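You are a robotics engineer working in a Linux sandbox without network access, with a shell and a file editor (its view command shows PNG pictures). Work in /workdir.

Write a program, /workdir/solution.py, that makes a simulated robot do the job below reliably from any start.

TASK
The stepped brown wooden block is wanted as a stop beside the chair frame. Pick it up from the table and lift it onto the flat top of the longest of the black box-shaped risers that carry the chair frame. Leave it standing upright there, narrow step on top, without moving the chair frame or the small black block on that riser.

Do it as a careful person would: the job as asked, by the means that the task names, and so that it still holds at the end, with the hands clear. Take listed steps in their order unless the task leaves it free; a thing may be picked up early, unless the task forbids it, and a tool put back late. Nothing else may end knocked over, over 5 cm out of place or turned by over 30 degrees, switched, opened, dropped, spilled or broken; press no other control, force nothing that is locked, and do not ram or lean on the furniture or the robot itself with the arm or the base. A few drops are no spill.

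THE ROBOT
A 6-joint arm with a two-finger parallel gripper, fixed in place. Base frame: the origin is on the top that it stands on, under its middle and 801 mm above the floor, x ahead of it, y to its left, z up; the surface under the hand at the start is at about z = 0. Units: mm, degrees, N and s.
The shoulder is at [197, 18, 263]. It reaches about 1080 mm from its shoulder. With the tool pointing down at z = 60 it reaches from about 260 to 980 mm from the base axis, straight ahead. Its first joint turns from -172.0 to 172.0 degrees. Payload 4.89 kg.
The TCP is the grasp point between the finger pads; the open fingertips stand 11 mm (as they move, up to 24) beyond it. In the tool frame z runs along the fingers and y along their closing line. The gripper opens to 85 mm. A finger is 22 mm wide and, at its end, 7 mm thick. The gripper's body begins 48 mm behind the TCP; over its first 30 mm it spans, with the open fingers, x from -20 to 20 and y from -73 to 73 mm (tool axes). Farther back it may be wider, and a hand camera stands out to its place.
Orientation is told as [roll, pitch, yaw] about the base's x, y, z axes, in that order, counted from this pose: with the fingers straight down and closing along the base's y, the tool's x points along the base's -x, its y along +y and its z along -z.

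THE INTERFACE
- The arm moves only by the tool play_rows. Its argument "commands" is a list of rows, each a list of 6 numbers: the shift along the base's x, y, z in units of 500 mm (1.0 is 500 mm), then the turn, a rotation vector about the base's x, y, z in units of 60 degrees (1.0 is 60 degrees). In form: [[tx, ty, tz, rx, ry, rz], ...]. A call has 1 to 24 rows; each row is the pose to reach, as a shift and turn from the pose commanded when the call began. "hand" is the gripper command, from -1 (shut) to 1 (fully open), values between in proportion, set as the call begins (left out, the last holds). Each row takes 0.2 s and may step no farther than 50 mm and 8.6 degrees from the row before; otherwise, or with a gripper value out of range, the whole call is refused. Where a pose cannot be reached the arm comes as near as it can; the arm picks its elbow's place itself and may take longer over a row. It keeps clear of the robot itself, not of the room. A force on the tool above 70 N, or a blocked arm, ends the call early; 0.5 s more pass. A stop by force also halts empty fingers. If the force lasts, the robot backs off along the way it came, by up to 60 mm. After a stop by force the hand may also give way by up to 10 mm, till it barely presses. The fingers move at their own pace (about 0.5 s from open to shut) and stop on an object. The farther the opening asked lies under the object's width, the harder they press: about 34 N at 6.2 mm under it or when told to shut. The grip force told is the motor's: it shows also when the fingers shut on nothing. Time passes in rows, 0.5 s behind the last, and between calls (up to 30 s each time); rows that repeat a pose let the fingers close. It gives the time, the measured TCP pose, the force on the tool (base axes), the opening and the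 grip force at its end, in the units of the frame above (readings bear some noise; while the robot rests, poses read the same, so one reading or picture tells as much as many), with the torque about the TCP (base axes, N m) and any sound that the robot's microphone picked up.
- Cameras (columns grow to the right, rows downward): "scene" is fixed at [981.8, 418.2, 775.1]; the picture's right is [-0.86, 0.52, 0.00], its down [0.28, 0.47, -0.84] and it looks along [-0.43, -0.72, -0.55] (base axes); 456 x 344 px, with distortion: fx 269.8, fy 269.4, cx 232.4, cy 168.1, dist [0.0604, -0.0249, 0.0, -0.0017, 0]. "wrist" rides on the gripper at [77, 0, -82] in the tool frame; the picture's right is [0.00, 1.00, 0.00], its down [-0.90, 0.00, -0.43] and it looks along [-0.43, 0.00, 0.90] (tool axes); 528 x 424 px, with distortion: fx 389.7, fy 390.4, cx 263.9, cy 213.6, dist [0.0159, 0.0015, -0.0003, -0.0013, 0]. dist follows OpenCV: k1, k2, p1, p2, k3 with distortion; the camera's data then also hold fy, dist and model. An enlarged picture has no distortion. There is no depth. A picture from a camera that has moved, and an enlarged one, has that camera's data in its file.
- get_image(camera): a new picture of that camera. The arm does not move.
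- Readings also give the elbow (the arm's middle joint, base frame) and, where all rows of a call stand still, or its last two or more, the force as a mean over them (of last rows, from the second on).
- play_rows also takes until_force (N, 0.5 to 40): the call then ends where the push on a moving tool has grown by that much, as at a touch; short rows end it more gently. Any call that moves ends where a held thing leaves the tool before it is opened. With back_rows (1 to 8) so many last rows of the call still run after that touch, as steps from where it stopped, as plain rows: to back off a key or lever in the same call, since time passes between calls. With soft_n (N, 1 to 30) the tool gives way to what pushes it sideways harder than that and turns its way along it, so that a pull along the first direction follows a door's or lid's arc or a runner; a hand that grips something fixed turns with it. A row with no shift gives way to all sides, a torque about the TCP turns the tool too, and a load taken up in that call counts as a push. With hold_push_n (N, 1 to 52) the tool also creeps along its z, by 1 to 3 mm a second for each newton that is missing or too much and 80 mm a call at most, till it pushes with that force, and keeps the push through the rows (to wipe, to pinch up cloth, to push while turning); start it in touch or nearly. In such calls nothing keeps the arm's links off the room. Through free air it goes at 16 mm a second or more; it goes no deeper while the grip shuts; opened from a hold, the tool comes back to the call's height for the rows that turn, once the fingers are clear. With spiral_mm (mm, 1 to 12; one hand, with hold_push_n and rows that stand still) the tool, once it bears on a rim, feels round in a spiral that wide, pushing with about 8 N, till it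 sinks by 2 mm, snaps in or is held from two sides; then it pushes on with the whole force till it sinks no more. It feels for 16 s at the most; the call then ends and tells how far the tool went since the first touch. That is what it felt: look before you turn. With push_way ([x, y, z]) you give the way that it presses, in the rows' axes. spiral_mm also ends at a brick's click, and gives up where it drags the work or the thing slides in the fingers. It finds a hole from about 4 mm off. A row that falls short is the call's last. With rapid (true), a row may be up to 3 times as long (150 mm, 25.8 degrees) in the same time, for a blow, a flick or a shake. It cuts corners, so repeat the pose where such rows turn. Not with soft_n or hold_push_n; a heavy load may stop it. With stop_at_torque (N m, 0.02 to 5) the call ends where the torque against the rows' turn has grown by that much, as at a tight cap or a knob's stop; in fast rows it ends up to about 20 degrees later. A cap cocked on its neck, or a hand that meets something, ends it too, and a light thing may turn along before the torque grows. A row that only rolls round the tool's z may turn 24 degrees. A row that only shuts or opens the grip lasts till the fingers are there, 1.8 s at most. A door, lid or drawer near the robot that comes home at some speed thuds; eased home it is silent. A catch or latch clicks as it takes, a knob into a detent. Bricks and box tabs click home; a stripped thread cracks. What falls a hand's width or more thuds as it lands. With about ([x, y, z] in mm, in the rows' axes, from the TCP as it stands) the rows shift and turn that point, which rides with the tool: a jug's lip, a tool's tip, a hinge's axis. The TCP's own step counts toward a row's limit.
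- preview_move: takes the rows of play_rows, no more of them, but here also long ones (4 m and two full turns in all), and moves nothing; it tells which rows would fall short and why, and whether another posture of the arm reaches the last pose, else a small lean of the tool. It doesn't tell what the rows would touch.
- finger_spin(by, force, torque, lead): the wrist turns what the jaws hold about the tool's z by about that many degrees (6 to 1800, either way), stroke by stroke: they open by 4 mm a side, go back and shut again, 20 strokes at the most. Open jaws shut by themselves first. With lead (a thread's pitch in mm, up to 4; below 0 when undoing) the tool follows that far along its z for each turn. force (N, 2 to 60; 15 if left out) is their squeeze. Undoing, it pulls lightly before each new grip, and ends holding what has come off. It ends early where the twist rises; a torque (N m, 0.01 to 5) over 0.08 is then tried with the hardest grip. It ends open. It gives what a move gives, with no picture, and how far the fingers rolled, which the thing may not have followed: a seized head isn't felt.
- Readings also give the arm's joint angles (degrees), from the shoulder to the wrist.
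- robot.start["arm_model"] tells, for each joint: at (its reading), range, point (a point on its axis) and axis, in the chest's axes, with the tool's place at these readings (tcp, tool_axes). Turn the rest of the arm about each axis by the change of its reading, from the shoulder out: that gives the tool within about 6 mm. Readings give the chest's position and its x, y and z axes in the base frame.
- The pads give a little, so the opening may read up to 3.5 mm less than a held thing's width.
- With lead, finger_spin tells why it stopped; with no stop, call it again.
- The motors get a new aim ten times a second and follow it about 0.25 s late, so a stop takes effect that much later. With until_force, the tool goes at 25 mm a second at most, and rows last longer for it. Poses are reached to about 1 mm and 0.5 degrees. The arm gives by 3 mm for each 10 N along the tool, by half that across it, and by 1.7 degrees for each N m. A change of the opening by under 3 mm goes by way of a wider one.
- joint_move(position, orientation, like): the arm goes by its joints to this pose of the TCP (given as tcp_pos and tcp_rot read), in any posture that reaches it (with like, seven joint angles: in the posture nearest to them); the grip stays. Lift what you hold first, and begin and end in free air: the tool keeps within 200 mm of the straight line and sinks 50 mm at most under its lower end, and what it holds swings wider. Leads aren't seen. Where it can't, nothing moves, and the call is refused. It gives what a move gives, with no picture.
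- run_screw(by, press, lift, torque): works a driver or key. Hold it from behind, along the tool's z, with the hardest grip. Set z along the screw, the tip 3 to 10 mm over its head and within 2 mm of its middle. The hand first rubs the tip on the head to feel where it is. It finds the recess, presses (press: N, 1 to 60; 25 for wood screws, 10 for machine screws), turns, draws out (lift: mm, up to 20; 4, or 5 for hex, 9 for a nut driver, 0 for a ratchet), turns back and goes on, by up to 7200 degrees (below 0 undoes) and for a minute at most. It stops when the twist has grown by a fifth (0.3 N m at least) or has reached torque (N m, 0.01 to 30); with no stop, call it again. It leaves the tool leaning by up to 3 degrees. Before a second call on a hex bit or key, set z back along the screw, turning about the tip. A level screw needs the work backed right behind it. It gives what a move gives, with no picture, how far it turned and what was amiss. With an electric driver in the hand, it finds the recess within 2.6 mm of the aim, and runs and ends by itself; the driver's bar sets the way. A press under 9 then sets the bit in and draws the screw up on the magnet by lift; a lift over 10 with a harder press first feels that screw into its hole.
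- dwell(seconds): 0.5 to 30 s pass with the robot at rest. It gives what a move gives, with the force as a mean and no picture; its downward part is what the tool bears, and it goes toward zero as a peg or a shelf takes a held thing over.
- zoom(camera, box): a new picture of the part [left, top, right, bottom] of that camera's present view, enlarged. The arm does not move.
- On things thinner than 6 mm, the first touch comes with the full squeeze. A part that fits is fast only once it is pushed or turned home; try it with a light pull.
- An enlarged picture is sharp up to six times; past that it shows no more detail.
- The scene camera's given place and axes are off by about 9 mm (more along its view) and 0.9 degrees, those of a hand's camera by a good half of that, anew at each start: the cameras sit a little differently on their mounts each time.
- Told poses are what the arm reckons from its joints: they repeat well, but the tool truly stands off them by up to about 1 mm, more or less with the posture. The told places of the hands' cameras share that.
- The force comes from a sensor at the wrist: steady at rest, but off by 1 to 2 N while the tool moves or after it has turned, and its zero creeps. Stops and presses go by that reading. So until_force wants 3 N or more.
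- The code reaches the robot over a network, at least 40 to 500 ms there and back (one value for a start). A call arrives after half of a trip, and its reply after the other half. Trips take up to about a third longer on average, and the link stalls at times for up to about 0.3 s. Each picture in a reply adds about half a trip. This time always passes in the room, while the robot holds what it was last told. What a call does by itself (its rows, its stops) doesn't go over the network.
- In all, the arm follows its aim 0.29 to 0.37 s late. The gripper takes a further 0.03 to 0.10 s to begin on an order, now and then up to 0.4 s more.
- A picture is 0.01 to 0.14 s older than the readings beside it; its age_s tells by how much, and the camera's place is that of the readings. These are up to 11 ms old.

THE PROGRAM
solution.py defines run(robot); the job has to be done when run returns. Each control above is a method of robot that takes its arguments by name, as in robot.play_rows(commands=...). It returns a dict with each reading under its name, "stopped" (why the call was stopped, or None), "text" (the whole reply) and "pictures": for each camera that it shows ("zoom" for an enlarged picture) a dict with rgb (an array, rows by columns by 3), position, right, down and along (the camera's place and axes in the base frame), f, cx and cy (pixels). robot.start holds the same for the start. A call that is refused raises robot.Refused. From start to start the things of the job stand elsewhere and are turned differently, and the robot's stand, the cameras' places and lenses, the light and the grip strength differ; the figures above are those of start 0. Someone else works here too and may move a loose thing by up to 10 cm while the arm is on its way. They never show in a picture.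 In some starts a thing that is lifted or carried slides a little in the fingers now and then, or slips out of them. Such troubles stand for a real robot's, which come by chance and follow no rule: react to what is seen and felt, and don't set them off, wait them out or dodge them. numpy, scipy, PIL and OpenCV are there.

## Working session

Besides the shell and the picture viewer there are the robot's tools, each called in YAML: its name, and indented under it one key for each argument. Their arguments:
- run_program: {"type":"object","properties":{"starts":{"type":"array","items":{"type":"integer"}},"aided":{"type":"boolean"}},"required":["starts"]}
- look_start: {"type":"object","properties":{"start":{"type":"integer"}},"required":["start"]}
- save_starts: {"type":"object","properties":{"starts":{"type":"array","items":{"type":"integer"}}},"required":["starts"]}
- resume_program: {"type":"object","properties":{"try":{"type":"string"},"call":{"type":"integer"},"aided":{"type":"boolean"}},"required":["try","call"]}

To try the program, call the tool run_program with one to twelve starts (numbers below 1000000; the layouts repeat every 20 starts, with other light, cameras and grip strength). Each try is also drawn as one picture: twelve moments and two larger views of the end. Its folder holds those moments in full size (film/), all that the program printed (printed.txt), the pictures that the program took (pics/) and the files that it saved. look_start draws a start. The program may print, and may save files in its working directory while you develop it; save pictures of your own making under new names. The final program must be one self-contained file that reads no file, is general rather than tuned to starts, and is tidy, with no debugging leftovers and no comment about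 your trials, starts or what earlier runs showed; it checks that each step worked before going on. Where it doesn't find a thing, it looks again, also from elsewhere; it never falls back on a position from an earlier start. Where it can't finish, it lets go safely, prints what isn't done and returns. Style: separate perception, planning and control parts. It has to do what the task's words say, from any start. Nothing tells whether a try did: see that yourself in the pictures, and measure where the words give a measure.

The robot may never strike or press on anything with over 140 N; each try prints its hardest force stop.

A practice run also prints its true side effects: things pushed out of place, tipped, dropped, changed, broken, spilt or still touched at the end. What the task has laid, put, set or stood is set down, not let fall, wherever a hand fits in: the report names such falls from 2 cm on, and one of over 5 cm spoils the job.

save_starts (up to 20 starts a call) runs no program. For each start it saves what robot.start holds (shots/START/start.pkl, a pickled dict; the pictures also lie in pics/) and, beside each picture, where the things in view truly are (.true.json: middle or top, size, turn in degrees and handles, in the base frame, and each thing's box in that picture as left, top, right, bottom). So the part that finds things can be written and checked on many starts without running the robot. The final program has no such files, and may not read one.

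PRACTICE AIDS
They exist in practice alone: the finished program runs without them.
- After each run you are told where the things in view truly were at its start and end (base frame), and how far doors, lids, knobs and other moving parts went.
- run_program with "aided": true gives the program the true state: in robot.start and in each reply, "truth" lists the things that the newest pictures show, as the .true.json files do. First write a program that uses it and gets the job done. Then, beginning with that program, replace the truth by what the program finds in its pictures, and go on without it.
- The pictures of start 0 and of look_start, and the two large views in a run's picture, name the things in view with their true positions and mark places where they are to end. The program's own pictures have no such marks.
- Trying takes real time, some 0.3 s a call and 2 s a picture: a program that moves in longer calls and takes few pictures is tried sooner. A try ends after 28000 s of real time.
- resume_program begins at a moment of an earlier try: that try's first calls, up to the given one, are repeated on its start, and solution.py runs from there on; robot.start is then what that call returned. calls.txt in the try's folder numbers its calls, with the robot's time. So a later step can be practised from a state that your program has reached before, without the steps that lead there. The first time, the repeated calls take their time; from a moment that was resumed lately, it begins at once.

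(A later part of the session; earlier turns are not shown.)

```bash
cd /workdir/dev; cat src/1_see.py
```

```text
# ======================================================================================
# Perception
# ======================================================================================

Bench = namedtuple("Bench", "chair riser black_block")
Sighting = namedtuple("Sighting", "score pose")

ON_SURFACE = np.eye(6)[[0, 1, 5]]   # the freedom of a resting thing: x, y and yaw
IN_FINGERS = np.diag([1, 0.15, 1, 0.08, 1, 0.05])   # that of a held thing, in tool axes
NEARLY_LEVEL = np.diag([1, 1, 1, 0.12, 0.12, 1])   # that seen through a camera set askew


def best_first(sightings):
    return sorted(sightings, key=lambda sighting: -sighting.score)


def levelled(pose):
    return pose_at(*pose[:2, 3], yaw=yaw_of(pose))


def nudge(change):
    """The pose for a small shift and rotation vector."""
    pose = np.eye(4)
    pose[:3, :3] = cv2.Rodrigues(np.radians(change[3:]))[0]
    pose[:3, 3] = change[:3]
    return pose


class Picture:
    """An undistorted picture, with its colours taken relative to the dark grey table."""

    def __init__(self, data, robot_spheres):
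        self.told = np.eye(4)
        self.told[:3] = np.column_stack([data[key] for key in ("right", "down", "along", "position")])
        self.pose = self.told
        self.focal = np.array([data["f"], data.get("fy", data["f"])])
        self.centre = np.array([data["cx"], data["cy"]])
        self.size = np.array(data["rgb"].shape[1::-1])
        lens = np.vstack([np.column_stack([np.diag(self.focal), self.centre]), [0, 0, 1]])
        maps = cv2.initUndistortRectifyMap(lens, np.array(data.get("dist", [0] * 5), float), None,
                                           lens, tuple(self.size.tolist()), cv2.CV_32F)
        rgb = cv2.remap(np.float32(data["rgb"]), *maps, cv2.INTER_LINEAR, None, cv2.BORDER_REPLICATE)
        levels = np.log(cv2.GaussianBlur(rgb, (0, 0), 0.7) + 4)
        grey = levels[np.abs(levels[..., 0] - levels[..., 2]) < 0.3]
        grey = grey if len(grey) > 1000 else levels.reshape(-1, 3)
        low, high = np.percentile(grey.mean(1), [15, 45])
        levels -= np.median(grey[(grey.mean(1) >= low) & (grey.mean(1) <= high)], 0)
        self.light = levels.mean(2)
        self.warmth = levels[..., 0] - levels[..., 2]
        self.redness = levels[..., 0] - levels[..., 1]
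        self.brown = (self.warmth > 0.4) & (self.warmth < 0.78) & (self.redness > 0.14) & (self.light > -1.1)
        middles, radii = robot_spheres
        outside = np.linalg.norm(middles - self.eye, axis=1) > radii + 10
        self.robot = middles[outside], radii[outside]
        self._slopes = {}

    @property
    def eye(self):
        return self.pose[:3, 3]

    def project(self, points):
        local = (points - self.eye) @ self.pose[:3, :3]
        return self.centre + self.focal * local[..., :2] / np.maximum(local[..., 2:], 1)

    def on_level(self, pixels, height):
        """Where the rays through these pixels meet a level plane."""
        flat = (np.asarray(pixels, float) - self.centre) / self.focal
        rays = flat @ self.pose[:3, :2].T + self.pose[:3, 2]
        return self.eye + rays * (height - self.eye[2]) / np.minimum(rays[..., 2:], -1e-3)

    def scale(self, point):
        """Pixels to the mm at that point."""
        return self.focal[0] / max((point - self.eye) @ self.pose[:3, 2], 1)

    def holds(self, pixels):
        return ((pixels > 3) & (pixels < self.size - 4)).all(-1)

    def shows(self, points, boxes=()):
        """Whether points are in the picture, hidden neither by the robot nor by the boxes."""
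        seen = self.holds(self.project(points)) & ~spheres_hide(*self.robot, self.eye, points)
        for box in boxes:
            seen &= ~box.hides(self.eye, points)
        return seen

    @staticmethod
    def read(layer, pixels):
        return ndimage.map_coordinates(layer, [pixels[..., 1], pixels[..., 0]], order=1)

    def edge_normals(self, points, onward):
        pixels = self.project(points)
        along = self.project(onward) - pixels
        along /= np.linalg.norm(along, axis=-1, keepdims=True) + 1e-9
        return pixels, along[..., ::-1] * [1, -1]

    def edge_strength(self, pixels, normals, blur):
        """The step in brightness and colour across an edge with these normals."""
        if blur not in self._slopes:
            self._slopes[blur] = [[2.5 * blur * ndimage.gaussian_filter(layer, blur, order)
                                   for order in ((0, 1), (1, 0))]
                                  for layer in (self.light, np.maximum(self.warmth, 0.1))]
        strength = 0
        for slopes in self._slopes[blur]:
            dx, dy = (self.read(slope, pixels) for slope in slopes)
            across = np.abs(dx * normals[..., 0] + dy * normals[..., 1])
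            along = np.abs(dx * normals[..., 1] - dy * normals[..., 0])
            strength = strength + np.maximum(across - 1.5 * along, 0)
        return strength


class Outline:
    """Points along the edges of a thing made of boxes, for matching it to pictures."""

    def __init__(self, boxes, samples):
        self.boxes = boxes
        self.samples = np.array(samples)
        self.points, self.onward, *beside = np.swapaxes(self.samples, 0, 1)
        self.faces = [points - self.points for points in beside]

    @classmethod
    def of(cls, boxes, spacing):
        samples = []
        for box, axis, a, b in product(boxes, range(3), (-1, 1), (-1, 1)):
            way, first, second = np.roll(np.eye(3), -axis, 0)
            count = max(2, int(2 * box.half[axis] / spacing))
            for share in (2 * np.arange(count) + 1) / count - 1:
                point = (share * way + a * first + b * second) * box.half
                samples.append(carry(box.pose, point + [0 * way, way, a * first, b * second]))
        return cls(boxes, samples)

    def visible_part(self, picture, pose, others=()):
        screens = [*others, *(box.at(pose) for box in self.boxes)]
        return Outline(self.boxes, self.samples[picture.shows(carry(pose, self.points), screens)])

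    def support(self, picture, poses, blur):
        """For each pose, from 0 to 1, how well the picture's edges bear it out."""
        points = carry(poses, self.points)
        pixels, normals = picture.edge_normals(points, carry(poses, self.onward))
        to_eye = (picture.eye - points) @ poses[:, :3, :3]
        facing = np.any([(to_eye * face).sum(-1) > 0 for face in self.faces], 0)
        strength = np.tanh(picture.edge_strength(pixels, normals, blur) / 0.15)
        return (strength * facing).sum(-1) / np.maximum(facing.sum(-1), 1)

    def rate(self, picture, pose, others=()):
        """The same for one pose, leaving out what is hidden."""
        part = self.visible_part(picture, pose, others)
        return part.support(picture, pose[None], 1.0)[0] * min(1, 6 * len(part.points) / len(self.points))

    def search(self, pictures, poses, blur):
        """The best borne out of many poses."""
        parts = np.array_split(poses, len(poses) // 1000 + 1)
        scores = np.mean([np.concatenate([self.support(picture, part, blur) for part in parts])
                          for picture in pictures], 0)
        return Sighting(scores.max(), poses[scores.argmax()])

    def match(self, picture, pose, reach, others=()):
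        """Pair the visible points with edges up to `reach` pixels away.
        Gives a function that tells the misses, in weighted pixels, for a pose."""
        part = self.visible_part(picture, pose, others)
        pixels, normals = picture.edge_normals(carry(pose, part.points), carry(pose, part.onward))
        offsets = np.linspace(-reach, reach, 25)
        strength = picture.edge_strength(pixels + offsets[:, None, None] * normals, normals, 1.0)
        best = (strength * np.exp(-(offsets[:, None] / reach) ** 2 / 2)).argmax(0)
        found = pixels + offsets[best, None] * normals
        weight = np.tanh(strength.max(0) / 0.15)
        return lambda at: weight * ((picture.project(carry(at, part.points)) - found) * normals).sum(1)

    def refine(self, pictures, pose, reaches, others=(), freedom=ON_SURFACE, axes=np.eye(3)):
        """Settle a pose onto the edges, moving it only as `freedom` allows along the axes."""
        for reach in reaches:
            pivot = pose.copy()
            pivot[:3, :3] = axes
            rest = inverse(pivot) @ pose
            matches = [self.match(picture, pose, reach, others) for picture in pictures]

            def misses(change):
                moved = pivot @ nudge(change @ freedom) @ rest
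                return np.concatenate([change / 10] + [match(moved) for match in matches])

            fit = least_squares(misses, np.zeros(len(freedom)), loss="cauchy", f_scale=reach / 3,
                                max_nfev=8)
            pose = pivot @ nudge(fit.x @ freedom) @ rest
        return pose


BLOCK_OUTLINE = Outline.of(BLOCK_SLABS, 4)
RISER_OUTLINE = Outline.of([RISER], 10)
BLACK_BLOCK_OUTLINE = Outline.of([BLACK_BLOCK], 9)
SEAT_OUTLINE = Outline.of(SEAT_RAILS[:2], 20)
BENCH_OUTLINE = Outline.of([*SEAT_RAILS, *CHAIR_POSTS, RISER.at(RISER_UNDER_CHAIR), *SMALL_RISERS], 45)


def poses_around(pose, reach, step, swing, turn):
    shifts = np.arange(-reach, reach + 1e-6, step)
    return pose @ level_poses(list(product(shifts, shifts, np.arange(-swing, swing + 1e-6, turn))))


def chair_cues(picture):
    """Pale wood along the seat rails, dark bars along the posts and black where the risers
    stand: for each, its weight, how far every pixel looks like it, and its points on the chair."""
    pixels_a_mm = picture.focal[0] / np.linalg.norm(picture.eye - [0, 0, 300])
    wide, slack = (np.ones((2 * int(mm * pixels_a_mm) + 1,) * 2, np.uint8) for mm in (38, 9))
    thin_warm = cv2.morphologyEx(picture.warmth, cv2.MORPH_TOPHAT, wide)
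    thin_dark = cv2.morphologyEx(picture.light, cv2.MORPH_BLACKHAT, wide)
    wood = np.clip((thin_warm - 0.1) / 0.12, 0, 1) * (picture.light > 0.1) * (picture.warmth > 0.17)
    bars = np.clip(thin_dark / 0.6, 0.3, 1) * (picture.light < 0.35)
    black = np.clip((-0.2 - picture.light) / 0.5, 0, 1)
    layers = [cv2.dilate(wood, slack), cv2.dilate(bars, slack), black]
    for layer, (middle, radius) in product(layers, zip(*picture.robot)):
        if picture.holds(picture.project(middle)):
            cv2.circle(layer, np.int32(picture.project(middle)).tolist(),
                       int(0.8 * radius * picture.scale(middle)), 0.45, -1)
    risers = [RISER.at(RISER_UNDER_CHAIR), *SMALL_RISERS]
    points = [np.vstack([bar.spine(9) for bar in SEAT_RAILS]),
              np.vstack([bar.spine(7) for bar in CHAIR_POSTS]),
              np.vstack([carry(box.pose, CORNER_SIGNS[::2] * box.half * 0.7) for box in risers])]
    return list(zip((0.45, 0.3, 0.25), layers, points))


def vote_for_chair(picture, cues, pitch):
    """Try every place and turn around the robot, as if the camera were pitched by so much."""
    step, count, pad = 15, 141, 40
    line = step * (np.arange(count + 2 * pad) - count // 2 - pad)
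    ground = np.stack(np.meshgrid(line, line, [0], indexing="ij"), -1)[:, :, 0]
    turns = level_poses([(0, 0, yaw) for yaw in range(0, 360, 3)])
    votes = np.zeros((len(turns), count, count), np.float32)
    for weight, layer, points in cues:
        for point in points:
            pixels = picture.project(ground + [0, 0, point[2]]) + picture.focal * [0, np.radians(pitch)]
            plan = picture.read(layer, pixels) * weight / len(points)
            for vote, (i, j) in zip(votes, np.rint(carry(turns, point)[:, 0, :2] / step).astype(int) + pad):
                vote += plan[i:i + count, j:j + count]
    peaks = np.argwhere(votes == ndimage.maximum_filter(votes, 9, mode=("wrap", "nearest", "nearest")))
    return [Sighting(votes[k, i, j], pose_at(line[i + pad], line[j + pad]) @ turns[k])
            for k, i, j in peaks[np.argsort(-votes[tuple(peaks.T)])[:3]]]


def find_chair(picture):
    """Likely poses of the chair frame in a picture of the room, the best first."""
    cues = chair_cues(picture)
    found = []
    for pitch in (0, -1.2, 1.2):
        for vote, guess in vote_for_chair(picture, cues, pitch):
            support, pose = settle_chair(picture, guess)
            found.append(Sighting(support * vote ** 0.5, pose))
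    return best_first(found)


def settle_chair(picture, pose):
    """Fit the chair frame to the edges. Its height is left free, so that its distance
    follows from its size in the picture rather than from the camera's uncertain pitch."""
    sight = pose[:3, 3] + [0, 0, 330] - picture.eye
    ways = np.array([sight / np.linalg.norm(sight), picture.pose[:3, 0], picture.pose[:3, 1]])
    shifts = np.array(list(product(range(-125, 126, 25), *[range(-16, 17, 8)] * 2))) @ ways
    poses = np.repeat(poses_around(pose, 0, 1, 6, 2)[None], len(shifts), 0)
    poses[..., :3, 3] += shifts[:, None]
    pose = BENCH_OUTLINE.visible_part(picture, pose).search([picture], np.concatenate(poses), 1.5).pose
    pose = BENCH_OUTLINE.refine([picture], pose, (3, 2, 2), freedom=NEARLY_LEVEL)
    return Sighting(BENCH_OUTLINE.rate(picture, pose), levelled(pose))


def chair_bars(chair):
    return [bar.at(chair) for bar in SEAT_RAILS + CHAIR_POSTS]


def find_riser(picture, chair):
    """The long riser in a close picture, near where the chair frame needs it."""
    poses = poses_around(chair @ RISER_UNDER_CHAIR, 102, 6, 8, 2)
    pose = RISER_OUTLINE.search([picture], poses, 3.0).pose
    pose = RISER_OUTLINE.refine([picture], pose, (8, 6, 4, 3), chair_bars(chair), NEARLY_LEVEL)
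    return Sighting(RISER_OUTLINE.rate(picture, pose, chair_bars(chair)), pose)


class Mount:
    """How the hand's camera sits on its mount, learnt from things seen from several sides."""

    def __init__(self):
        self.offset = np.eye(4)
        self.pictures = []
        self.things = []

    def learn(self, outline, resting, pictures, seeming, others=()):
        """Take in a thing that rests near a pose and seems to be at a slightly different one
        in each picture. Gives its pose once the camera's offset explains the differences."""
        matches = [outline.match(picture, pose, 2.5, others) for picture, pose in zip(pictures, seeming)]
        self.things.append((resting, matches))
        self.pictures += pictures

        def poses(change):
            return [pose_at(*pose[:3, 3]) @ nudge(shift @ ON_SURFACE) @ pose_at(*-pose[:3, 3]) @ pose
                    for (pose, _), shift in zip(self.things, change[6:].reshape(-1, 3))]

        def misses(change):
            self.offset = nudge(change[:6])
            for picture in self.pictures:
                picture.pose = picture.told @ self.offset
            edges = np.concatenate([match(pose) for pose, (_, matches) in zip(poses(change), self.things)
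                                    for match in matches])
            return np.r_[change[:6] / [3, 3, 4, 0.35, 0.35, 0.35], edges / (1 + edges ** 2) ** 0.25]

        change = least_squares(misses, np.zeros(6 + 3 * len(self.things)), max_nfev=60).x
        misses(change)
        return poses(change)[-1]


def find_seat(pictures, riser):
    """The chair frame, by the seat rails that stand on the riser."""
    chair = riser @ inverse(RISER_UNDER_CHAIR)
    return SEAT_OUTLINE.search(pictures, poses_around(chair, 24, 3, 4, 1), 2.0)


def find_black_block(pictures, riser, chair):
    """The small black block, anywhere on the riser in front of the chair frame."""
    poses = riser @ level_poses(list(product(range(-170, 171, 5), range(-120, 121, 5), range(0, 180, 15))))
    poses = poses[(inverse(chair) @ poses)[:, 1, 3] < -15]
    light = np.mean([picture.read(picture.light, picture.project(carry(poses, BLACK_BLOCK.spine(3)))).max(1)
                     for picture in pictures], 0)
    pose = BLACK_BLOCK_OUTLINE.search(pictures, poses[light < np.median(light) + 0.3], 2.0).pose
    pose = BLACK_BLOCK_OUTLINE.refine(pictures, pose, (4, 2))
    return Sighting(np.mean([BLACK_BLOCK_OUTLINE.rate(picture, pose) for picture in pictures]), pose)


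def brown_patches(picture, height=0):
    """Places of brown patches that could be the block at this height, the likeliest first."""
    _, labels, stats, middles = cv2.connectedComponentsWithStats(np.uint8(picture.brown))
    patches = []
    for label in 1 + np.flatnonzero(stats[1:, cv2.CC_STAT_AREA] > 20):
        place = picture.on_level(middles[label], height + 33)
        area = stats[label, cv2.CC_STAT_AREA] / picture.scale(place) ** 2
        if area > 700 and np.hypot(*place[:2]) < 1100:
            off_colour = abs(np.median(picture.warmth[labels == label]) - 0.56) / 0.06
            patches.append(Sighting(-off_colour - 1.5 * abs(np.log(area / 6500)), pose_at(*place)))
    return best_first(patches)


def silhouette(picture, block, shrink):
    mask = np.zeros(picture.brown[::shrink, ::shrink].shape, np.uint8)
    for slab in BLOCK_SLABS:
        corners = np.clip(picture.project(slab.at(block).corners()), -3000, 3000)
        cv2.fillConvexPoly(mask, cv2.convexHull(np.int32(16 * corners / shrink)), 1, shift=4)
    return mask


def overlap(picture, block, others=()):
    """From 0 to 1, how well the block's silhouette agrees with the brown in the picture."""
    inside, brown = silhouette(picture, block, 2), picture.brown[::2, ::2]
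    around = cv2.dilate(inside, np.ones((13, 13), np.uint8)) > 0
    bare = picture.on_level(2 * np.argwhere((inside > 0) & ~brown)[:, ::-1], block[2, 3])
    return (brown & (inside > 0)).sum() / ((brown & around).sum() + picture.shows(bare, others).sum() + 30)


def rate_block(picture, block, others=()):
    return overlap(picture, block, others) * BLOCK_OUTLINE.rate(picture, block, others)


def block_guesses(picture, place, height):
    """The rests and turns of the block whose silhouettes best fit the brown near a place."""
    shrink, reach = 3, 20
    known = np.float32(picture.brown[::shrink, ::shrink])
    brown, bare = np.pad(known, reach), np.pad(1 - known, reach)
    guesses = []
    for rest, yaw in product(RESTS.values(), range(0, 360, 10)):
        block = pose_at(*place[:2], height, yaw=yaw) @ rest
        inside = silhouette(picture, block, shrink)
        around = cv2.dilate(inside, np.ones((13, 13), np.uint8))
        x, y, wide, high = cv2.boundingRect(around)
        if not wide:
            continue
        window = np.s_[y:y + high + 2 * reach, x:x + wide + 2 * reach]
        hit, spill, lack = (
            cv2.matchTemplate(layer[window], np.float32(shape[y:y + high, x:x + wide]), cv2.TM_CCORR)
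            for layer, shape in ((brown, inside), (brown, around), (bare, inside)))
        _, score, _, shift = cv2.minMaxLoc(hit / (spill + lack + 10))
        pixel = picture.project(block[:3, 3]) + shrink * (np.array(shift) - reach)
        block[:3, 3] = picture.on_level(pixel, block[2, 3])
        guesses.append(Sighting(score, block))
    return distinct(best_first(guesses), 25)[:7]


def distinct(sightings, angle):
    kept = []
    for sighting in sightings[:60]:
        if not any(is_near(sighting.pose, other.pose, 20, angle) for other in kept):
            kept.append(sighting)
    return kept


def settle_block(pictures, block, others=()):
    block = BLOCK_OUTLINE.refine(pictures, block, (9, 5, 3), others)
    return Sighting(np.mean([rate_block(picture, block, others) for picture in pictures]), block)


def seeming_block(picture, block, others=()):
    """Where one picture, whose camera may sit a little askew, has a block known to be near a pose."""
    part = BLOCK_OUTLINE.visible_part(picture, block, others)
    block = part.search([picture], poses_around(np.eye(4), 21, 3, 0, 1) @ block, 3.0).pose
    block = BLOCK_OUTLINE.refine([picture], block, (7, 4, 3), others, NEARLY_LEVEL)
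    return Sighting(rate_block(picture, block, others), block)


def find_block(picture, supports):
    """Poses of the block, on the table or on one of the boxes, the best first."""
    found = []
    for support in (None, *supports):
        height = 0 if support is None else support.top
        for _, patch in brown_patches(picture, height)[:2]:
            place = patch[:3, 3]
            if support is None and any(box.hides(picture.eye, place + [0, 0, 10]) for box in supports):
                continue
            if support is None or support.distance(np.r_[place[:2], height]) < 15:
                found += [settle_block([picture], guess, supports)
                          for score, guess in block_guesses(picture, place, height) if score > 0.5]
    return distinct(best_first(found), 10)


def find_held_block(picture, tool, grip):
    """The block between the fingers, where it may have slid or swung from the planned grip."""
    slips = np.array([pose_at(x, 0, z, pitch=pitch) for x, z, pitch
                      in product(range(-24, 25, 4), range(-4, 33, 4), range(-30, 31, 5))])
    planned = tool @ inverse(grip)
    slipped = BLOCK_OUTLINE.visible_part(picture, planned).search([picture], tool @ slips @ inverse(grip), 4.0)
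    found = []
    for block, credit in ((planned, 0.04), (slipped.pose, 0)):
        block = BLOCK_OUTLINE.refine([picture], block, (12, 8, 5, 3), (), IN_FINGERS, tool[:3, :3])
        found.append(Sighting(rate_block(picture, block) + credit, block))
    return best_first(found)[0]


class Table:
    """What the hand's camera has seen of the table: where it is bare, and the loose things."""

    STEP, REACH = 10, 1000
    THING_HEIGHT = 50
    SIGHT = 2.3   # how far a picture is trusted, in heights of its camera

    def __init__(self):
        line = np.arange(-self.REACH, self.REACH + 1, self.STEP)
        self.points = np.stack(np.meshgrid(line, line, [0], indexing="ij"), -1)[:, :, 0]
        self.bare = np.zeros((len(line), len(line)), bool)
        self.space = np.zeros(self.bare.shape)
        self.things = []

    def space_at(self, points):
        """How far around each point the table is known to be bare."""
        cells = (np.moveaxis(points, -1, 0)[:2] + self.REACH) / self.STEP
        return ndimage.map_coordinates(self.space, cells, order=1)

    def add(self, picture, known, block=None):
        """Take in a picture, apart from the known boxes and the block in it."""
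        seen = np.linalg.norm(self.points - picture.eye, axis=-1) < self.SIGHT * picture.eye[2]
        seen[seen] = picture.shows(self.points[seen], known)
        if seen.sum() < 50:
            return
        pixels = picture.project(self.points[seen])
        light = np.clip(np.percentile(picture.read(picture.light, pixels), 40), 0, 1)
        odd = np.uint8((picture.light > light + 0.45) | (np.abs(picture.warmth) > 0.2))
        if block is not None and picture.holds(picture.project(BLOCK.at(block).corners())).any():
            odd[cv2.dilate(silhouette(picture, block, 1), np.ones((17, 17), np.uint8)) > 0] = 0
        odd = cv2.morphologyEx(odd, cv2.MORPH_OPEN, np.ones((5, 5), np.uint8))
        self.bare[seen] |= picture.read(np.float32(cv2.dilate(odd, np.ones((9, 9), np.uint8))), pixels) == 0
        self.space = self.STEP * ndimage.distance_transform_edt(self.bare)

        screens = known if block is None else [*known, BLOCK.at(block)]
        self.things = [box for box in self.things if not picture.shows(box.corners(), screens).all()]
        _, _, stats, middles = cv2.connectedComponentsWithStats(odd)
        for count, middle in zip(stats[1:, cv2.CC_STAT_AREA], middles[1:]):
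            place = picture.on_level(middle, self.THING_HEIGHT / 2)
            side = np.sqrt(count) / picture.scale(place)
            close = np.linalg.norm(place - picture.eye) < self.SIGHT * picture.eye[2]
            if close and 18 < side < 90 and picture.shows(place[None], known)[0]:
                self.things.append(Box(pose_at(*place), (0.75 * side, 0.75 * side, self.THING_HEIGHT)))
```

```bash
cd /workdir/dev; cat src/2_plan.py
```

```text
# ======================================================================================
# Planning
# ======================================================================================

Move = namedtuple("Move", "grip legs target")

CARRY_HEIGHT = 25.0   # the block is carried this far over what is below, so it cannot fall far
ENDS = ("on one end", "on the other end")
# The block is too long to be held by its ends, so from lying it gets upright by way of an end.
NEXT_RESTS = {name: ("upright",) if name in ("upright", *ENDS) else ENDS for name in RESTS}


def tool_spheres(gap):
    """Spheres (x, y, z, radius) in the tool frame that cover the hand at this opening."""
    spheres = [(0, 0, z, 44) for z in (-257, -215, -175, -135, -100)]
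    spheres += [(84, 0, -95, 28), (-54, 0, -95, 32), (0, 0, -70, 22)]
    for side in (-1, 1):
        spheres += [(0, side * (gap / 4 + 28), -60, 24), (0, side * (gap / 2 + 14), -30, 17),
                    (0, side * (gap / 2 + 6), -8, 12), (0, side * (gap / 2 + 5), 12 - gap / 8, 11)]
    return np.array(spheres, float)


def held_spheres(grip):
    """The same for the hand and the block; a grip is the tool's pose in the block's frame."""
    middles = carry(inverse(grip), np.array(list(product((-42, 0, 42), (-10, 10), (-29, 29)))))
    return np.vstack([tool_spheres(grip_width(grip)), np.column_stack([middles, [9] * len(middles)])])


def grip_width(grip):
    return 2 * BLOCK.half[np.abs(grip[:3, 1]).argmax()]


def grip_opening(grip):
    return min(grip_width(grip) + 26, FULL_OPENING)


def in_plane(seen, planned):
    """The seen grip, departing from the planned one only as the flat pads allow."""
    shift, turn = difference(np.eye(4), inverse(seen) @ planned)
    return planned @ inverse(pose_at(shift[0], 0, shift[2], pitch=turn[1]))


def grips_between(rest, next_rest, tilts, offset=0):
    """Grips that serve in both rests, leaning by one of the tilts in each: the fingers close
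    level and reach toward the block's middle as far as the palm and the surface allow."""
    rests = np.array([RESTS[rest], RESTS[next_rest]])
    angles = {(quarter + side * tilt) % 360
              for quarter, side, tilt in product(range(0, 360, 90), (-1, 1), tilts)}
    palm = np.array([(x, 0, -48) for x in range(-20, 21, 4)])
    grips = []
    for roll, yaw, angle in product((0, 90), (0, 180), sorted(angles)):
        grip = pose_at(x=offset, roll=roll) @ pose_at(yaw=yaw, pitch=angle) @ TOOL_DOWN
        if any(abs(tool[2, 1]) > 0.01 or round(180 - lean(tool)) not in tilts for tool in rests @ grip):
            continue
        reach = SHUT_TIPS - 13 * (grip_width(grip) / FULL_OPENING) ** 2.3
        tips = np.array([(-11, 0, reach), (11, 0, reach)])
        while BLOCK.distance(carry(grip, palm)).min() < 7 or carry(rests @ grip, tips)[..., 2].min() < 3.5:
            grip = grip @ pose_at(z=-1)
        grips.append(grip)
    return grips


def backed_off(tool):
    """The pose from which the fingers come in along their own direction."""
    return tool @ pose_at(z=-85)


def spot_margin(spots, bench):
    """How much room poses of the block have on the riser: inside its edge, well short of its
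    ends so as to be beside the chair frame, and clear of that frame and of the black block."""
    foot = carry(spots, np.array(list(product((-50, -25, 0, 25, 50), (-18, 0, 18), [-30]))))
    to_end, to_edge = (RISER.half - np.abs(RISER.at(bench.riser).local(foot))).min(1).T[:2]
    to_frame = (SEAT_FACE - carry(inverse(bench.chair), foot)[..., 1]).min(1)
    to_black_block = BLACK_BLOCK.at(bench.black_block).distance(foot).min(1)
    return np.min([to_edge, to_end - 52, to_frame - 65, to_black_block], 0)


def is_in_place(block, bench):
    on_riser = abs(underside(block) - RISER_HEIGHT) < 5
    return on_riser and rest_of(block) == "upright" and spot_margin(block[None], bench)[0] > 5


class Sweep:
    """Ways for the block between two rests: it shifts, tips about a level axis and spins
    about the vertical, the way round that comes nearest to `about` degrees."""

    def __init__(self, block, target, about):
        self.block, self.target = block, target
        new_up = block[:3, :3] @ target[2, :3]
        self.tip = 90 * np.cross(new_up, [0, 0, 1])
        tipped = Rotation.from_rotvec(self.tip, degrees=True).as_matrix() @ block[:3, :3]
        self.spin = about + wrap(yaw_of(target[:3, :3] @ tipped.T) - about)

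    def poses(self, bends, count):
        """For each set of bends (waves by x, y, spin and tip), poses just above the table."""
        t = np.linspace(0, 1, count)
        waves = np.sin(np.pi * np.outer(t, [1, 2])) @ bends
        spun, tipped = np.clip(t[:, None] + waves[..., 2:], 0, 1).reshape(-1, 2).T
        turns = (Rotation.from_rotvec(np.outer(spun, [0, 0, self.spin]), degrees=True)
                 * Rotation.from_rotvec(np.outer(tipped, self.tip), degrees=True))
        poses = np.tile(np.eye(4), (len(bends), count, 1, 1))
        poses[..., :3, :3] = turns.as_matrix().reshape(-1, count, 3, 3) @ self.block[:3, :3]
        poses[..., :2, 3] = np.linspace(self.block[:2, 3], self.target[:2, 3], count) + waves[..., :2]
        poses[..., 2, 3] = CARRY_HEIGHT - underside(poses)
        return poses


class Arm:
    """The arm's kinematics and outline. Joint angles come as arrays of N x 6."""

    def __init__(self, start):
        model = start["arm_model"]
        chest = np.eye(4)
        chest[:3] = np.column_stack([*start["chest axes"], start["chest position"]])
        self.moving = [i for i, axis in enumerate(model["axis"]) if np.any(axis)]
        self.zero = np.array(model["at"])[self.moving]
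        self.limits = np.array(model["range"], float)[self.moving]
        self.limits[[2, 4]] = (11, 157), (16, 164)   # neither stretched, folded nor gimbal-locked
        self.points = carry(chest, np.array(model["point"])[self.moving])
        self.axes = np.array(model["axis"])[self.moving] @ chest[:3, :3].T
        self.axes /= np.linalg.norm(self.axes, axis=1, keepdims=True)
        tool = np.eye(4)
        tool[:3] = np.column_stack([*model["tool_axes"], model["tcp"]])
        self.tool = chest @ tool

    def forward(self, joints):
        """The tool's poses, and the point and the axis of every joint."""
        joints = np.atleast_2d(joints)
        frame = np.tile(np.eye(4), (len(joints), 1, 1))
        points, axes = [], []
        for point, axis, angle in zip(self.points, self.axes, (joints - self.zero).T):
            points.append(carry(frame, point)[:, 0])
            axes.append(frame[:, :3, :3] @ axis)
            step = np.tile(np.eye(4), (len(joints), 1, 1))
            step[:, :3, :3] = Rotation.from_rotvec(np.outer(angle, axis), degrees=True).as_matrix()
            step[:, :3, 3] = point - step[:, :3, :3] @ point
            frame = frame @ step
        return frame @ self.tool, np.stack(points, 1), np.stack(axes, 1)

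    def solve(self, poses, seeds=None):
        """Joint angles, elbow up, for these tool poses, and which poses are in reach."""
        poses = np.reshape(poses, (-1, 4, 4))
        joints = self._seeds(poses) if seeds is None else np.array(seeds, float, ndmin=2)
        for _ in range(14):
            tools, points, axes = self.forward(joints)
            turn = Rotation.from_matrix(poses[:, :3, :3] @ tools[:, :3, :3].swapaxes(1, 2))
            error = np.hstack([(poses - tools)[:, :3, 3] / 300, turn.as_rotvec()])
            if np.abs(error).max() < 1e-4:
                break
            levers = np.cross(axes, tools[:, None, :3, 3] - points) / 300
            effect = np.concatenate([levers, axes], 2)
            step = np.linalg.solve(effect @ effect.swapaxes(1, 2) + 1e-3 * np.eye(6),
                                   effect @ error[..., None])[..., 0]
            joints += np.degrees(step / np.maximum(1, np.abs(step).max(1, keepdims=True) / 0.4))
        if seeds is None:
            joints[:, [0, 5]] = wrap(joints[:, [0, 5]])
        inside = (joints > self.limits[:, 0] + 4) & (joints < self.limits[:, 1] - 4)
        return joints, (np.abs(error).max(1) < 0.003) & inside.all(1)

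    def _seeds(self, poses):
        way = poses[:, :2, 3] - 240 * poses[:, :2, 2] - self.points[0, :2]
        heading = np.degrees(np.arctan2(way[:, 1], way[:, 0])) - 20
        yaw = np.degrees(np.arctan2(-poses[:, 0, 1], poses[:, 1, 1]))
        seeds = np.tile([0.0, 0, 110, 110, 90, 0], (len(poses), 1))
        seeds[:, 0], seeds[:, 5] = heading, wrap(heading - yaw)
        return seeds

    def spheres(self, joints, on_tool):
        """Middles and radii of spheres covering the trunk, the forearm and the tool."""
        tools, points, axes = self.forward(joints)
        base, shoulder, elbow, wrist, knuckle, _ = points.swapaxes(0, 1)
        side, twist = axes[:, 1], axes[:, 4]

        def links(*specs):
            middles = [np.linspace(a, b, count, axis=1) for a, b, count, _ in specs]
            return np.concatenate(middles, 1), np.concatenate([[r] * n for _, _, n, r in specs])

        trunk = links((base - [0, 0, 100], base + [0, 0, 15], 3, 64),
                      (base + 50 * side, shoulder + 20 * side, 3, 64),
                      (shoulder, elbow + 131 * side, 9, 50))
        forearm = links((elbow + 12 * side, elbow + 145 * side, 5, 62), (elbow, wrist, 9, 44),
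                        (wrist - 15 * side, knuckle, 4, 44),
                        (knuckle + 18 * twist, knuckle - 60 * twist, 3, 44))
        return trunk, forearm, (carry(tools, on_tool[:, :3]), on_tool[:, 3])


class Planner:
    """Chooses poses and routes that keep the arm off the known things and off itself."""

    ROOMY = 45.0        # more clearance than this is of no further worth
    TIGHT = 10.0        # less than this is not accepted
    LEVEL_BONUS = 14.0  # the heights of the table and the riser are known better than places
    SELF_FACTOR = 2.0   # and so are the robot's own parts

    def __init__(self, arm, table):
        self.arm = arm
        self.table = table
        self.bench = None
        self.fixtures = []
        self.supports = []
        self.headroom = []
        self._spots = {}
        self._random = np.random.default_rng(0)

    def furnish(self, bench, doubt=0):
        """Keep off the chair frame and the risers, whose places are uncertain by `doubt`."""
        boxes = [box.at(bench.chair) for box in CHAIR_HULL + SMALL_RISERS]
        boxes.append(RISER.at(raised(bench.riser, -self.LEVEL_BONUS)))
        if bench.black_block is not None:
            boxes.append(BLACK_BLOCK.at(bench.black_block))
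        self.bench = bench
        self.fixtures = [Box(box.pose, 2 * (box.half + [doubt, doubt, 0])) for box in boxes]
        self.supports = [RISER.at(bench.riser), BASE_PLATE]
        # The empty hand also leaves room for what may stand unseen on the table or the riser.
        self.headroom = [Box(np.eye(4), (4000, 4000, 60)), RISER.at(raised(bench.riser, 35))]
        self._spots = {}

    # ---- Room ----

    def clearance(self, joints, on_tool, others=()):
        """The least distance from anything, for each set of joint angles."""
        trunk, forearm, tool = self.arm.spheres(joints, on_tool)
        middles = np.concatenate([trunk[0], forearm[0], tool[0]], 1)
        radii = np.concatenate([trunk[1], forearm[1], tool[1]])
        room = [box.distance(middles) - radii for box in (*self.fixtures, *others)]
        room += [box.distance(tool[0]) - tool[1] for box in self.table.things]
        room.append(middles[..., 2] - radii + self.LEVEL_BONUS)
        apart = np.linalg.norm(tool[0][:, :, None] - trunk[0][:, None], axis=-1)
        own = [(apart - trunk[1]).min(2) - tool[1], BASE_PLATE.distance(tool[0]) - tool[1],
               np.linalg.norm(middles[..., :2] - MAST_PLACE, axis=-1) - MAST_RADIUS - radii,
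               MAST_HEAD.distance(middles) - radii]
        return np.hstack(room + [self.SELF_FACTOR * gaps for gaps in own]).min(1)

    def room_at(self, stages, on_tool, others=()):
        """For rival moves, each through one tool pose of every stage: their least clearance,
        which is -inf if it is too little or out of reach, and their first joint angles."""
        least, first, joints = np.inf, None, None
        for poses in stages:
            joints, reached = self.arm.solve(poses, joints)
            first = joints if first is None else first
            room = self.clearance(joints, on_tool, others)
            least = np.minimum(least, np.where(reached & (room >= self.TIGHT), room, -np.inf))
        return least, first

    @staticmethod
    def strain(joints):
        """The cost of an elbow that juts out behind the robot and of a wrist near its stop."""
        return np.maximum(-25 - joints[:, 1], 0) + 0.2 * np.maximum(np.abs(joints[:, 5]) - 130, 0)

    def openness(self, places, riser=True):
        """How far places are from the things that stand on the table."""
        boxes = [box.at(self.bench.chair) for box in SMALL_RISERS] + self.table.things
        boxes += self.supports if riser else [BASE_PLATE]
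        return np.min([box.distance(places * [1, 1, 0] + [0, 0, 30]) for box in boxes], 0)

    # ---- Routes ----

    def _bend(self, cost, spread):
        """The amplitudes of the waves that bend a route at the least cost."""
        best = np.zeros_like(spread)
        for _ in range(8):
            bends = best + spread * self._random.standard_normal((36, *spread.shape))
            bends[0] = best
            order = np.argsort(cost(bends))
            best, spread = bends[order[0]], 0.25 * spread + 0.6 * bends[order[:8]].std(0)
        return best

    def _effort(self, joints, places, room, roomy):
        """The cost of routes: their length, and where they have less room than their ends allow."""
        wanted = np.full(room.shape, roomy)
        for end in ([0], [-1]):
            away = np.linalg.norm(places - places[:, end], axis=-1)
            wanted = np.minimum(wanted, room[:, end] + 0.1 * away)
        lack = np.maximum(wanted - room, 0)
        length = np.linalg.norm(np.diff(places, axis=1), axis=-1).sum(1)
        beyond = np.abs(joints - np.clip(joints, *self.arm.limits.T)).max((1, 2))
        return length + 15 * (lack.max(1) + lack.mean(1)) + 200 * beyond

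    def _passable(self, room):
        return room.min() >= min(self.TIGHT, room[0] - 3, room[-1] - 3)

    def route(self, start, goal, on_tool, others):
        """Poses of the empty hand between two sets of joint angles, or None. The straight way
        in joint space is bent by a few waves that leave the tool's lean as it is."""
        def paths(bends, count):
            t = np.linspace(0, 1, count)
            mixes = np.array([[1, 0, 0, 0, 0, 0], [0, 1, 0, 1, 0, 0], [0, 0, 1, 1, 0, 0]])
            return start + np.outer(t, goal - start) + np.sin(np.pi * np.outer(t, [1, 2, 3])) @ bends @ mixes

        def cost(bends):
            joints = paths(bends, 26)
            flat, shape = joints.reshape(-1, 6), joints.shape[:2]
            room = self.clearance(flat, on_tool, others + self.headroom).reshape(shape)
            places = self.arm.forward(flat)[0][:, :3, 3].reshape(*shape, 3)
            return self._effort(joints, places, room, self.ROOMY)

        for _ in range(3):
            joints = paths(self._bend(cost, np.outer([12.0, 6, 3], [0.6, 1, 1])), 80)
            if self._passable(self.clearance(joints, on_tool, others)):
                return self.arm.forward(joints)[0]
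        return None

    def carry_route(self, block, target, grip):
        """Poses of the block from one rest to another, or None. They come in legs, each of
        which either keeps low over what is below or leads straight up or down."""
        held = held_spheres(grip)
        start, goal = self.arm.solve([block @ grip, target @ grip])[0]
        sweep = Sweep(block, target, (goal - start) @ [1, 0, 0, 0, 0, -1])
        steps = [box for box in self.supports
                 if any(abs(underside(end) - box.top) < 5 for end in (block, target))]

        def trace(bends, count):
            blocks = sweep.poses(bends, count)
            middles, radii = carry(blocks @ grip, held[:, :3]), held[:, 3]
            low = middles[..., 2] - radii < Table.THING_HEIGHT
            levels = Table.THING_HEIGHT * (low & (self.table.space_at(middles) < radii)).any(-1)
            for box in steps:
                levels = np.maximum(levels, box.top * ((box.distance(middles) - radii).min(-1) < 40))
            levels = np.minimum(np.maximum.accumulate(levels, 1),
                                np.maximum.accumulate(levels[:, ::-1], 1)[:, ::-1])
            blocks[..., 2, 3] += levels
            seeds = np.tile(np.linspace(start, goal, count), (len(bends), 1))
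            joints, reached = self.arm.solve(blocks @ grip, seeds)
            room = np.where(reached, self.clearance(joints, held), -20).reshape(levels.shape)
            return blocks, levels, joints.reshape(-1, count, 6), room

        def cost(bends):
            blocks, levels, joints, room = trace(bends, 22)
            places = blocks[..., :3, 3]
            turning = np.abs(np.diff(joints, axis=1)).max(2)
            # High over the table, go straight and keep to where a fallen block could be got at.
            high = (levels > 0) * (1 + 2 * (levels > Table.THING_HEIGHT))
            hemmed_in = np.maximum(190 - self.openness(places, riser=False), 0) / 50
            going = np.linalg.norm(np.diff(places[..., :2], axis=1), axis=-1)
            risk = high[:, 1:] * (going * (1 + hemmed_in[:, 1:]) + 0.5 * turning)
            return self._effort(joints, places, room, 32) + (risk + turning).sum(1)

        for _ in range(2):
            bends = self._bend(cost, np.outer([1, 0.6], [70, 70, 0.15, 0.15]))
            blocks, levels, joints, room = (part[0] for part in trace(bends[None], 150))
            if room.min() > 0 and self._passable(room) and np.abs(np.diff(joints, axis=0)).max() < 60:
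                legs, here = [], block
                for leg in np.split(blocks, np.flatnonzero(np.diff(levels)) + 1):
                    legs += [np.array([here, leg[0]]), leg]
                    here = leg[-1]
                legs.append(np.array([here, raised(target, CARRY_HEIGHT)]))
                return [leg for leg in legs if not is_near(leg[0], leg[-1], 3, 2)]
        return None

    def way_out(self, tool, gap):
        """Where the open hand draws back to: along its fingers if there is room, else upward."""
        room, _ = self.room_at([backed_off(tool)], tool_spheres(gap))
        return backed_off(tool) if np.isfinite(room[0]) else raised(tool, 70)

    # ---- Views ----

    def view(self, joints, points, distance, others, unlike):
        """A tool pose from which the hand's camera sees the points well, or None.
        It is turned away from the poses `unlike`, so that it shows something new."""
        target = np.mean(points, 0)
        choices = np.array(list(product(range(0, 360, 15), (20, 30, 40, 55), (1, 1.25))))
        poses = []
        for heading, slant, far in choices:
            eye = carry(pose_at(*target, yaw=heading, pitch=-slant), [0, 0, far * distance])[0]
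            poses.append(pose_at(*eye, yaw=heading, pitch=CAMERA_SLANT - slant - 5) @ TOOL_DOWN
                         @ pose_at(*-CAMERA_ON_TOOL))
        poses, hand = np.array(poses), tool_spheres(FULL_OPENING)
        room, goals = self.room_at([poses], hand, others + self.headroom)
        worth = (np.minimum(room, 70) - 0.06 * np.abs(goals - joints).max(1) - self.strain(goals)
                 - 0.7 * np.abs(choices[:, 1] - 30))
        middles, radii = self.arm.spheres(goals, hand)[0]
        for i in np.flatnonzero(np.isfinite(worth)):
            worth[i] += 120 * self._in_sight(poses[i], points, middles[i], radii).mean()
            for other in unlike:
                worth[i] -= 0.6 * max(0, 70 - np.linalg.norm(difference(other, poses[i])[1]))
        return poses[worth.argmax()] if np.isfinite(worth.max()) else None

    def _in_sight(self, tool, points, middles, radii):
        camera = tool @ pose_at(*CAMERA_ON_TOOL, pitch=-CAMERA_SLANT)
        up, right, depth = carry(inverse(camera), points).T
        seen = (np.abs(up) < 0.5 * depth) & (np.abs(right) < 0.63 * depth)
        seen &= (up > -0.12 * depth) | (np.abs(right) < 0.33 * depth)
        eye = camera[:3, 3]
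        for box in self.fixtures:
            seen &= ~box.hides(eye, points)
        return seen & ~spheres_hide(middles, radii, eye, points)

    # ---- Moves of the block ----

    def handling(self, blocks, grip):
        """How well the block can be taken or left with this grip at each of the poses (-inf
        where not at all), and the joint angles there."""
        tools = np.reshape(blocks, (-1, 4, 4)) @ grip
        room, joints = self.room_at([tools, raised(tools, 40), backed_off(tools)],
                                    tool_spheres(grip_opening(grip)))
        return np.minimum(room, 35) - self.strain(joints), joints

    def _first_move(self, block, options):
        """Of options (worth, grip, target), the best for which the block has a way, or None."""
        for worth, grip, target in sorted(options, key=lambda option: -option[0])[:5]:
            legs = self.carry_route(block, target, grip) if np.isfinite(worth) else None
            if legs:
                return Move(grip, legs, target)
        return None

    def spots(self, grip):
        """Poses for the block on the riser, with their worth and joint angles for this grip."""
        if not self._spots:
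            places = list(product(range(-150, 151, 6), range(-102, 103, 6), range(0, 360, 10)))
            spots = self.bench.riser @ level_poses(places) @ raised(RESTS["upright"], RISER_HEIGHT)
            self._spots["all"] = spots[np.argsort(-spot_margin(spots, self.bench))[:900]]
        spots, key = self._spots["all"], grip.tobytes()
        if key not in self._spots:
            margin = spot_margin(spots, self.bench)
            ease, joints = self.handling(spots, grip)
            self._spots[key] = np.where(margin > 10, ease + 1.5 * np.minimum(margin, 26), -np.inf), joints
        return spots, *self._spots[key]

    def onto_riser(self, block):
        """The move that takes the upright block to a good spot on the riser, or None."""
        for offset in (0, -24, 24):
            options = []
            for tilt in (0, 15, 25, 32, 40):
                for grip in grips_between("upright", "upright", [tilt], offset):
                    taking, start = self.handling(block, grip)
                    if np.isfinite(taking[0]):
                        spots, worth, goals = self.spots(grip)
                        camera_low = grip[2, 0] < -0.01
                        worth = (worth + 0.4 * taking - 0.25 * tilt - 6 * camera_low
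                                 - 0.02 * np.abs(goals - start).max(1))
                        options.append((worth.max(), grip, spots[worth.argmax()]))
            move = self._first_move(block, options)
            if move:
                return move
        return None

    def free_places(self, block):
        """A few places on the bare table that are roomy and yet near the block."""
        places = self.table.points[self.table.space > 80]
        openness = self.openness(places)
        appeal = 0.15 * np.minimum(openness, 180) - 0.06 * np.linalg.norm(places - block[:3, 3], axis=1)
        chosen, left = [], np.where(openness > 80, appeal, -np.inf)
        while len(chosen) < 6 and np.isfinite(left).any():
            chosen.append(left.argmax())
            left[np.linalg.norm(places - places[chosen[-1]], axis=1) < 70] = -np.inf
        return places[chosen], appeal[chosen]

    def turn_over(self, block):
        """A move to a free place on the table that brings the block a step nearer to upright,
        or else to where there is room for that. None if there is none."""
        rest = rest_of(block)
        places, appeal = self.free_places(block)
        if not len(places):
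            return None
        which, yaws = np.array(list(product(range(len(places)), range(0, 360, 20)))).T
        frames = level_poses(np.column_stack([places[which, :2], yaws]))
        for next_rests, tilts in ((set(NEXT_RESTS[rest]) - {rest}, (37, 45, 53)), ({rest}, (0, 20, 40))):
            options = []
            for next_rest in sorted(next_rests):
                targets = frames @ RESTS[next_rest]
                onward = self._onward(targets, next_rest)
                for grip in grips_between(rest, next_rest, tilts):
                    taking, start = self.handling(block, grip)
                    if np.isfinite(taking[0]):
                        leaving, goals = self.handling(targets, grip)
                        worth = (taking + leaving + onward + appeal[which]
                                 - 0.08 * np.abs(goals - start).max(1) - 0.5 * np.linalg.norm(grip[:3, 3]))
                        options.append((worth.max(), grip, targets[worth.argmax()]))
            move = self._first_move(block, options)
            if move:
                return move
        return None

    def _onward(self, blocks, rest):
        """How well the block can be taken for its next move from each of these poses."""
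        tilts = [40 if rest == "upright" else 45]
        return np.max([self.handling(blocks, grip)[0] for next_rest in NEXT_RESTS[rest]
                       for grip in grips_between(rest, next_rest, tilts)], 0)

    def draw_out(self, block):
        """For a block that the fingers cannot get around: the tool's pose with its shut tips on
        the block's top, and where to draw it to from there. None if there is no such way."""
        top = np.r_[block[:2, 3], BLOCK.at(block).top]
        ways = carry(level_poses([(0, 0, yaw) for yaw in range(0, 360, 15)]), [1, 0, 0])[:, 0]
        if underside(block) < 20:
            gain = sum(self.openness(top + far * ways) for far in (30, 80))
            shift = 80 * ways[np.argmax(gain + np.minimum(self.table.space_at(top + 80 * ways), 80))]
        else:
            outer = max(self.supports, key=lambda box: -box.distance(top))
            ends = (top + 45 * ways) * [1, 1, 0] + [0, 0, outer.top + 10]
            inside = (outer.half - np.abs(outer.local(ends)))[:, :2].min(1)
            gain = np.min([box.distance(ends) for box in self.fixtures if box.top > outer.top + 10]
                          + [np.linalg.norm(ends[:, :2], axis=1) - 64], 0)
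            shift = 45 * ways[np.argmax(gain + 3 * np.minimum(inside, 35))]
        choices = np.array(list(product(range(0, 360, 30), (0, 15, 30), range(0, 360, 90))))
        tools = np.array([pose_at(*top, yaw=heading, pitch=tilt) @ pose_at(yaw=roll) @ TOOL_DOWN
                          @ pose_at(z=-SHUT_TIPS) for heading, tilt, roll in choices])
        stages = [raised(tools, 50), tools, pose_at(*shift) @ tools, pose_at(*shift[:2], 50) @ tools]
        room, joints = self.room_at(stages, tool_spheres(0))
        worth = np.minimum(room, 30) - self.strain(joints) - 0.4 * choices[:, 1]
        if not np.isfinite(worth.max()):
            return None
        return stages[1][worth.argmax()], stages[2][worth.argmax()]
```

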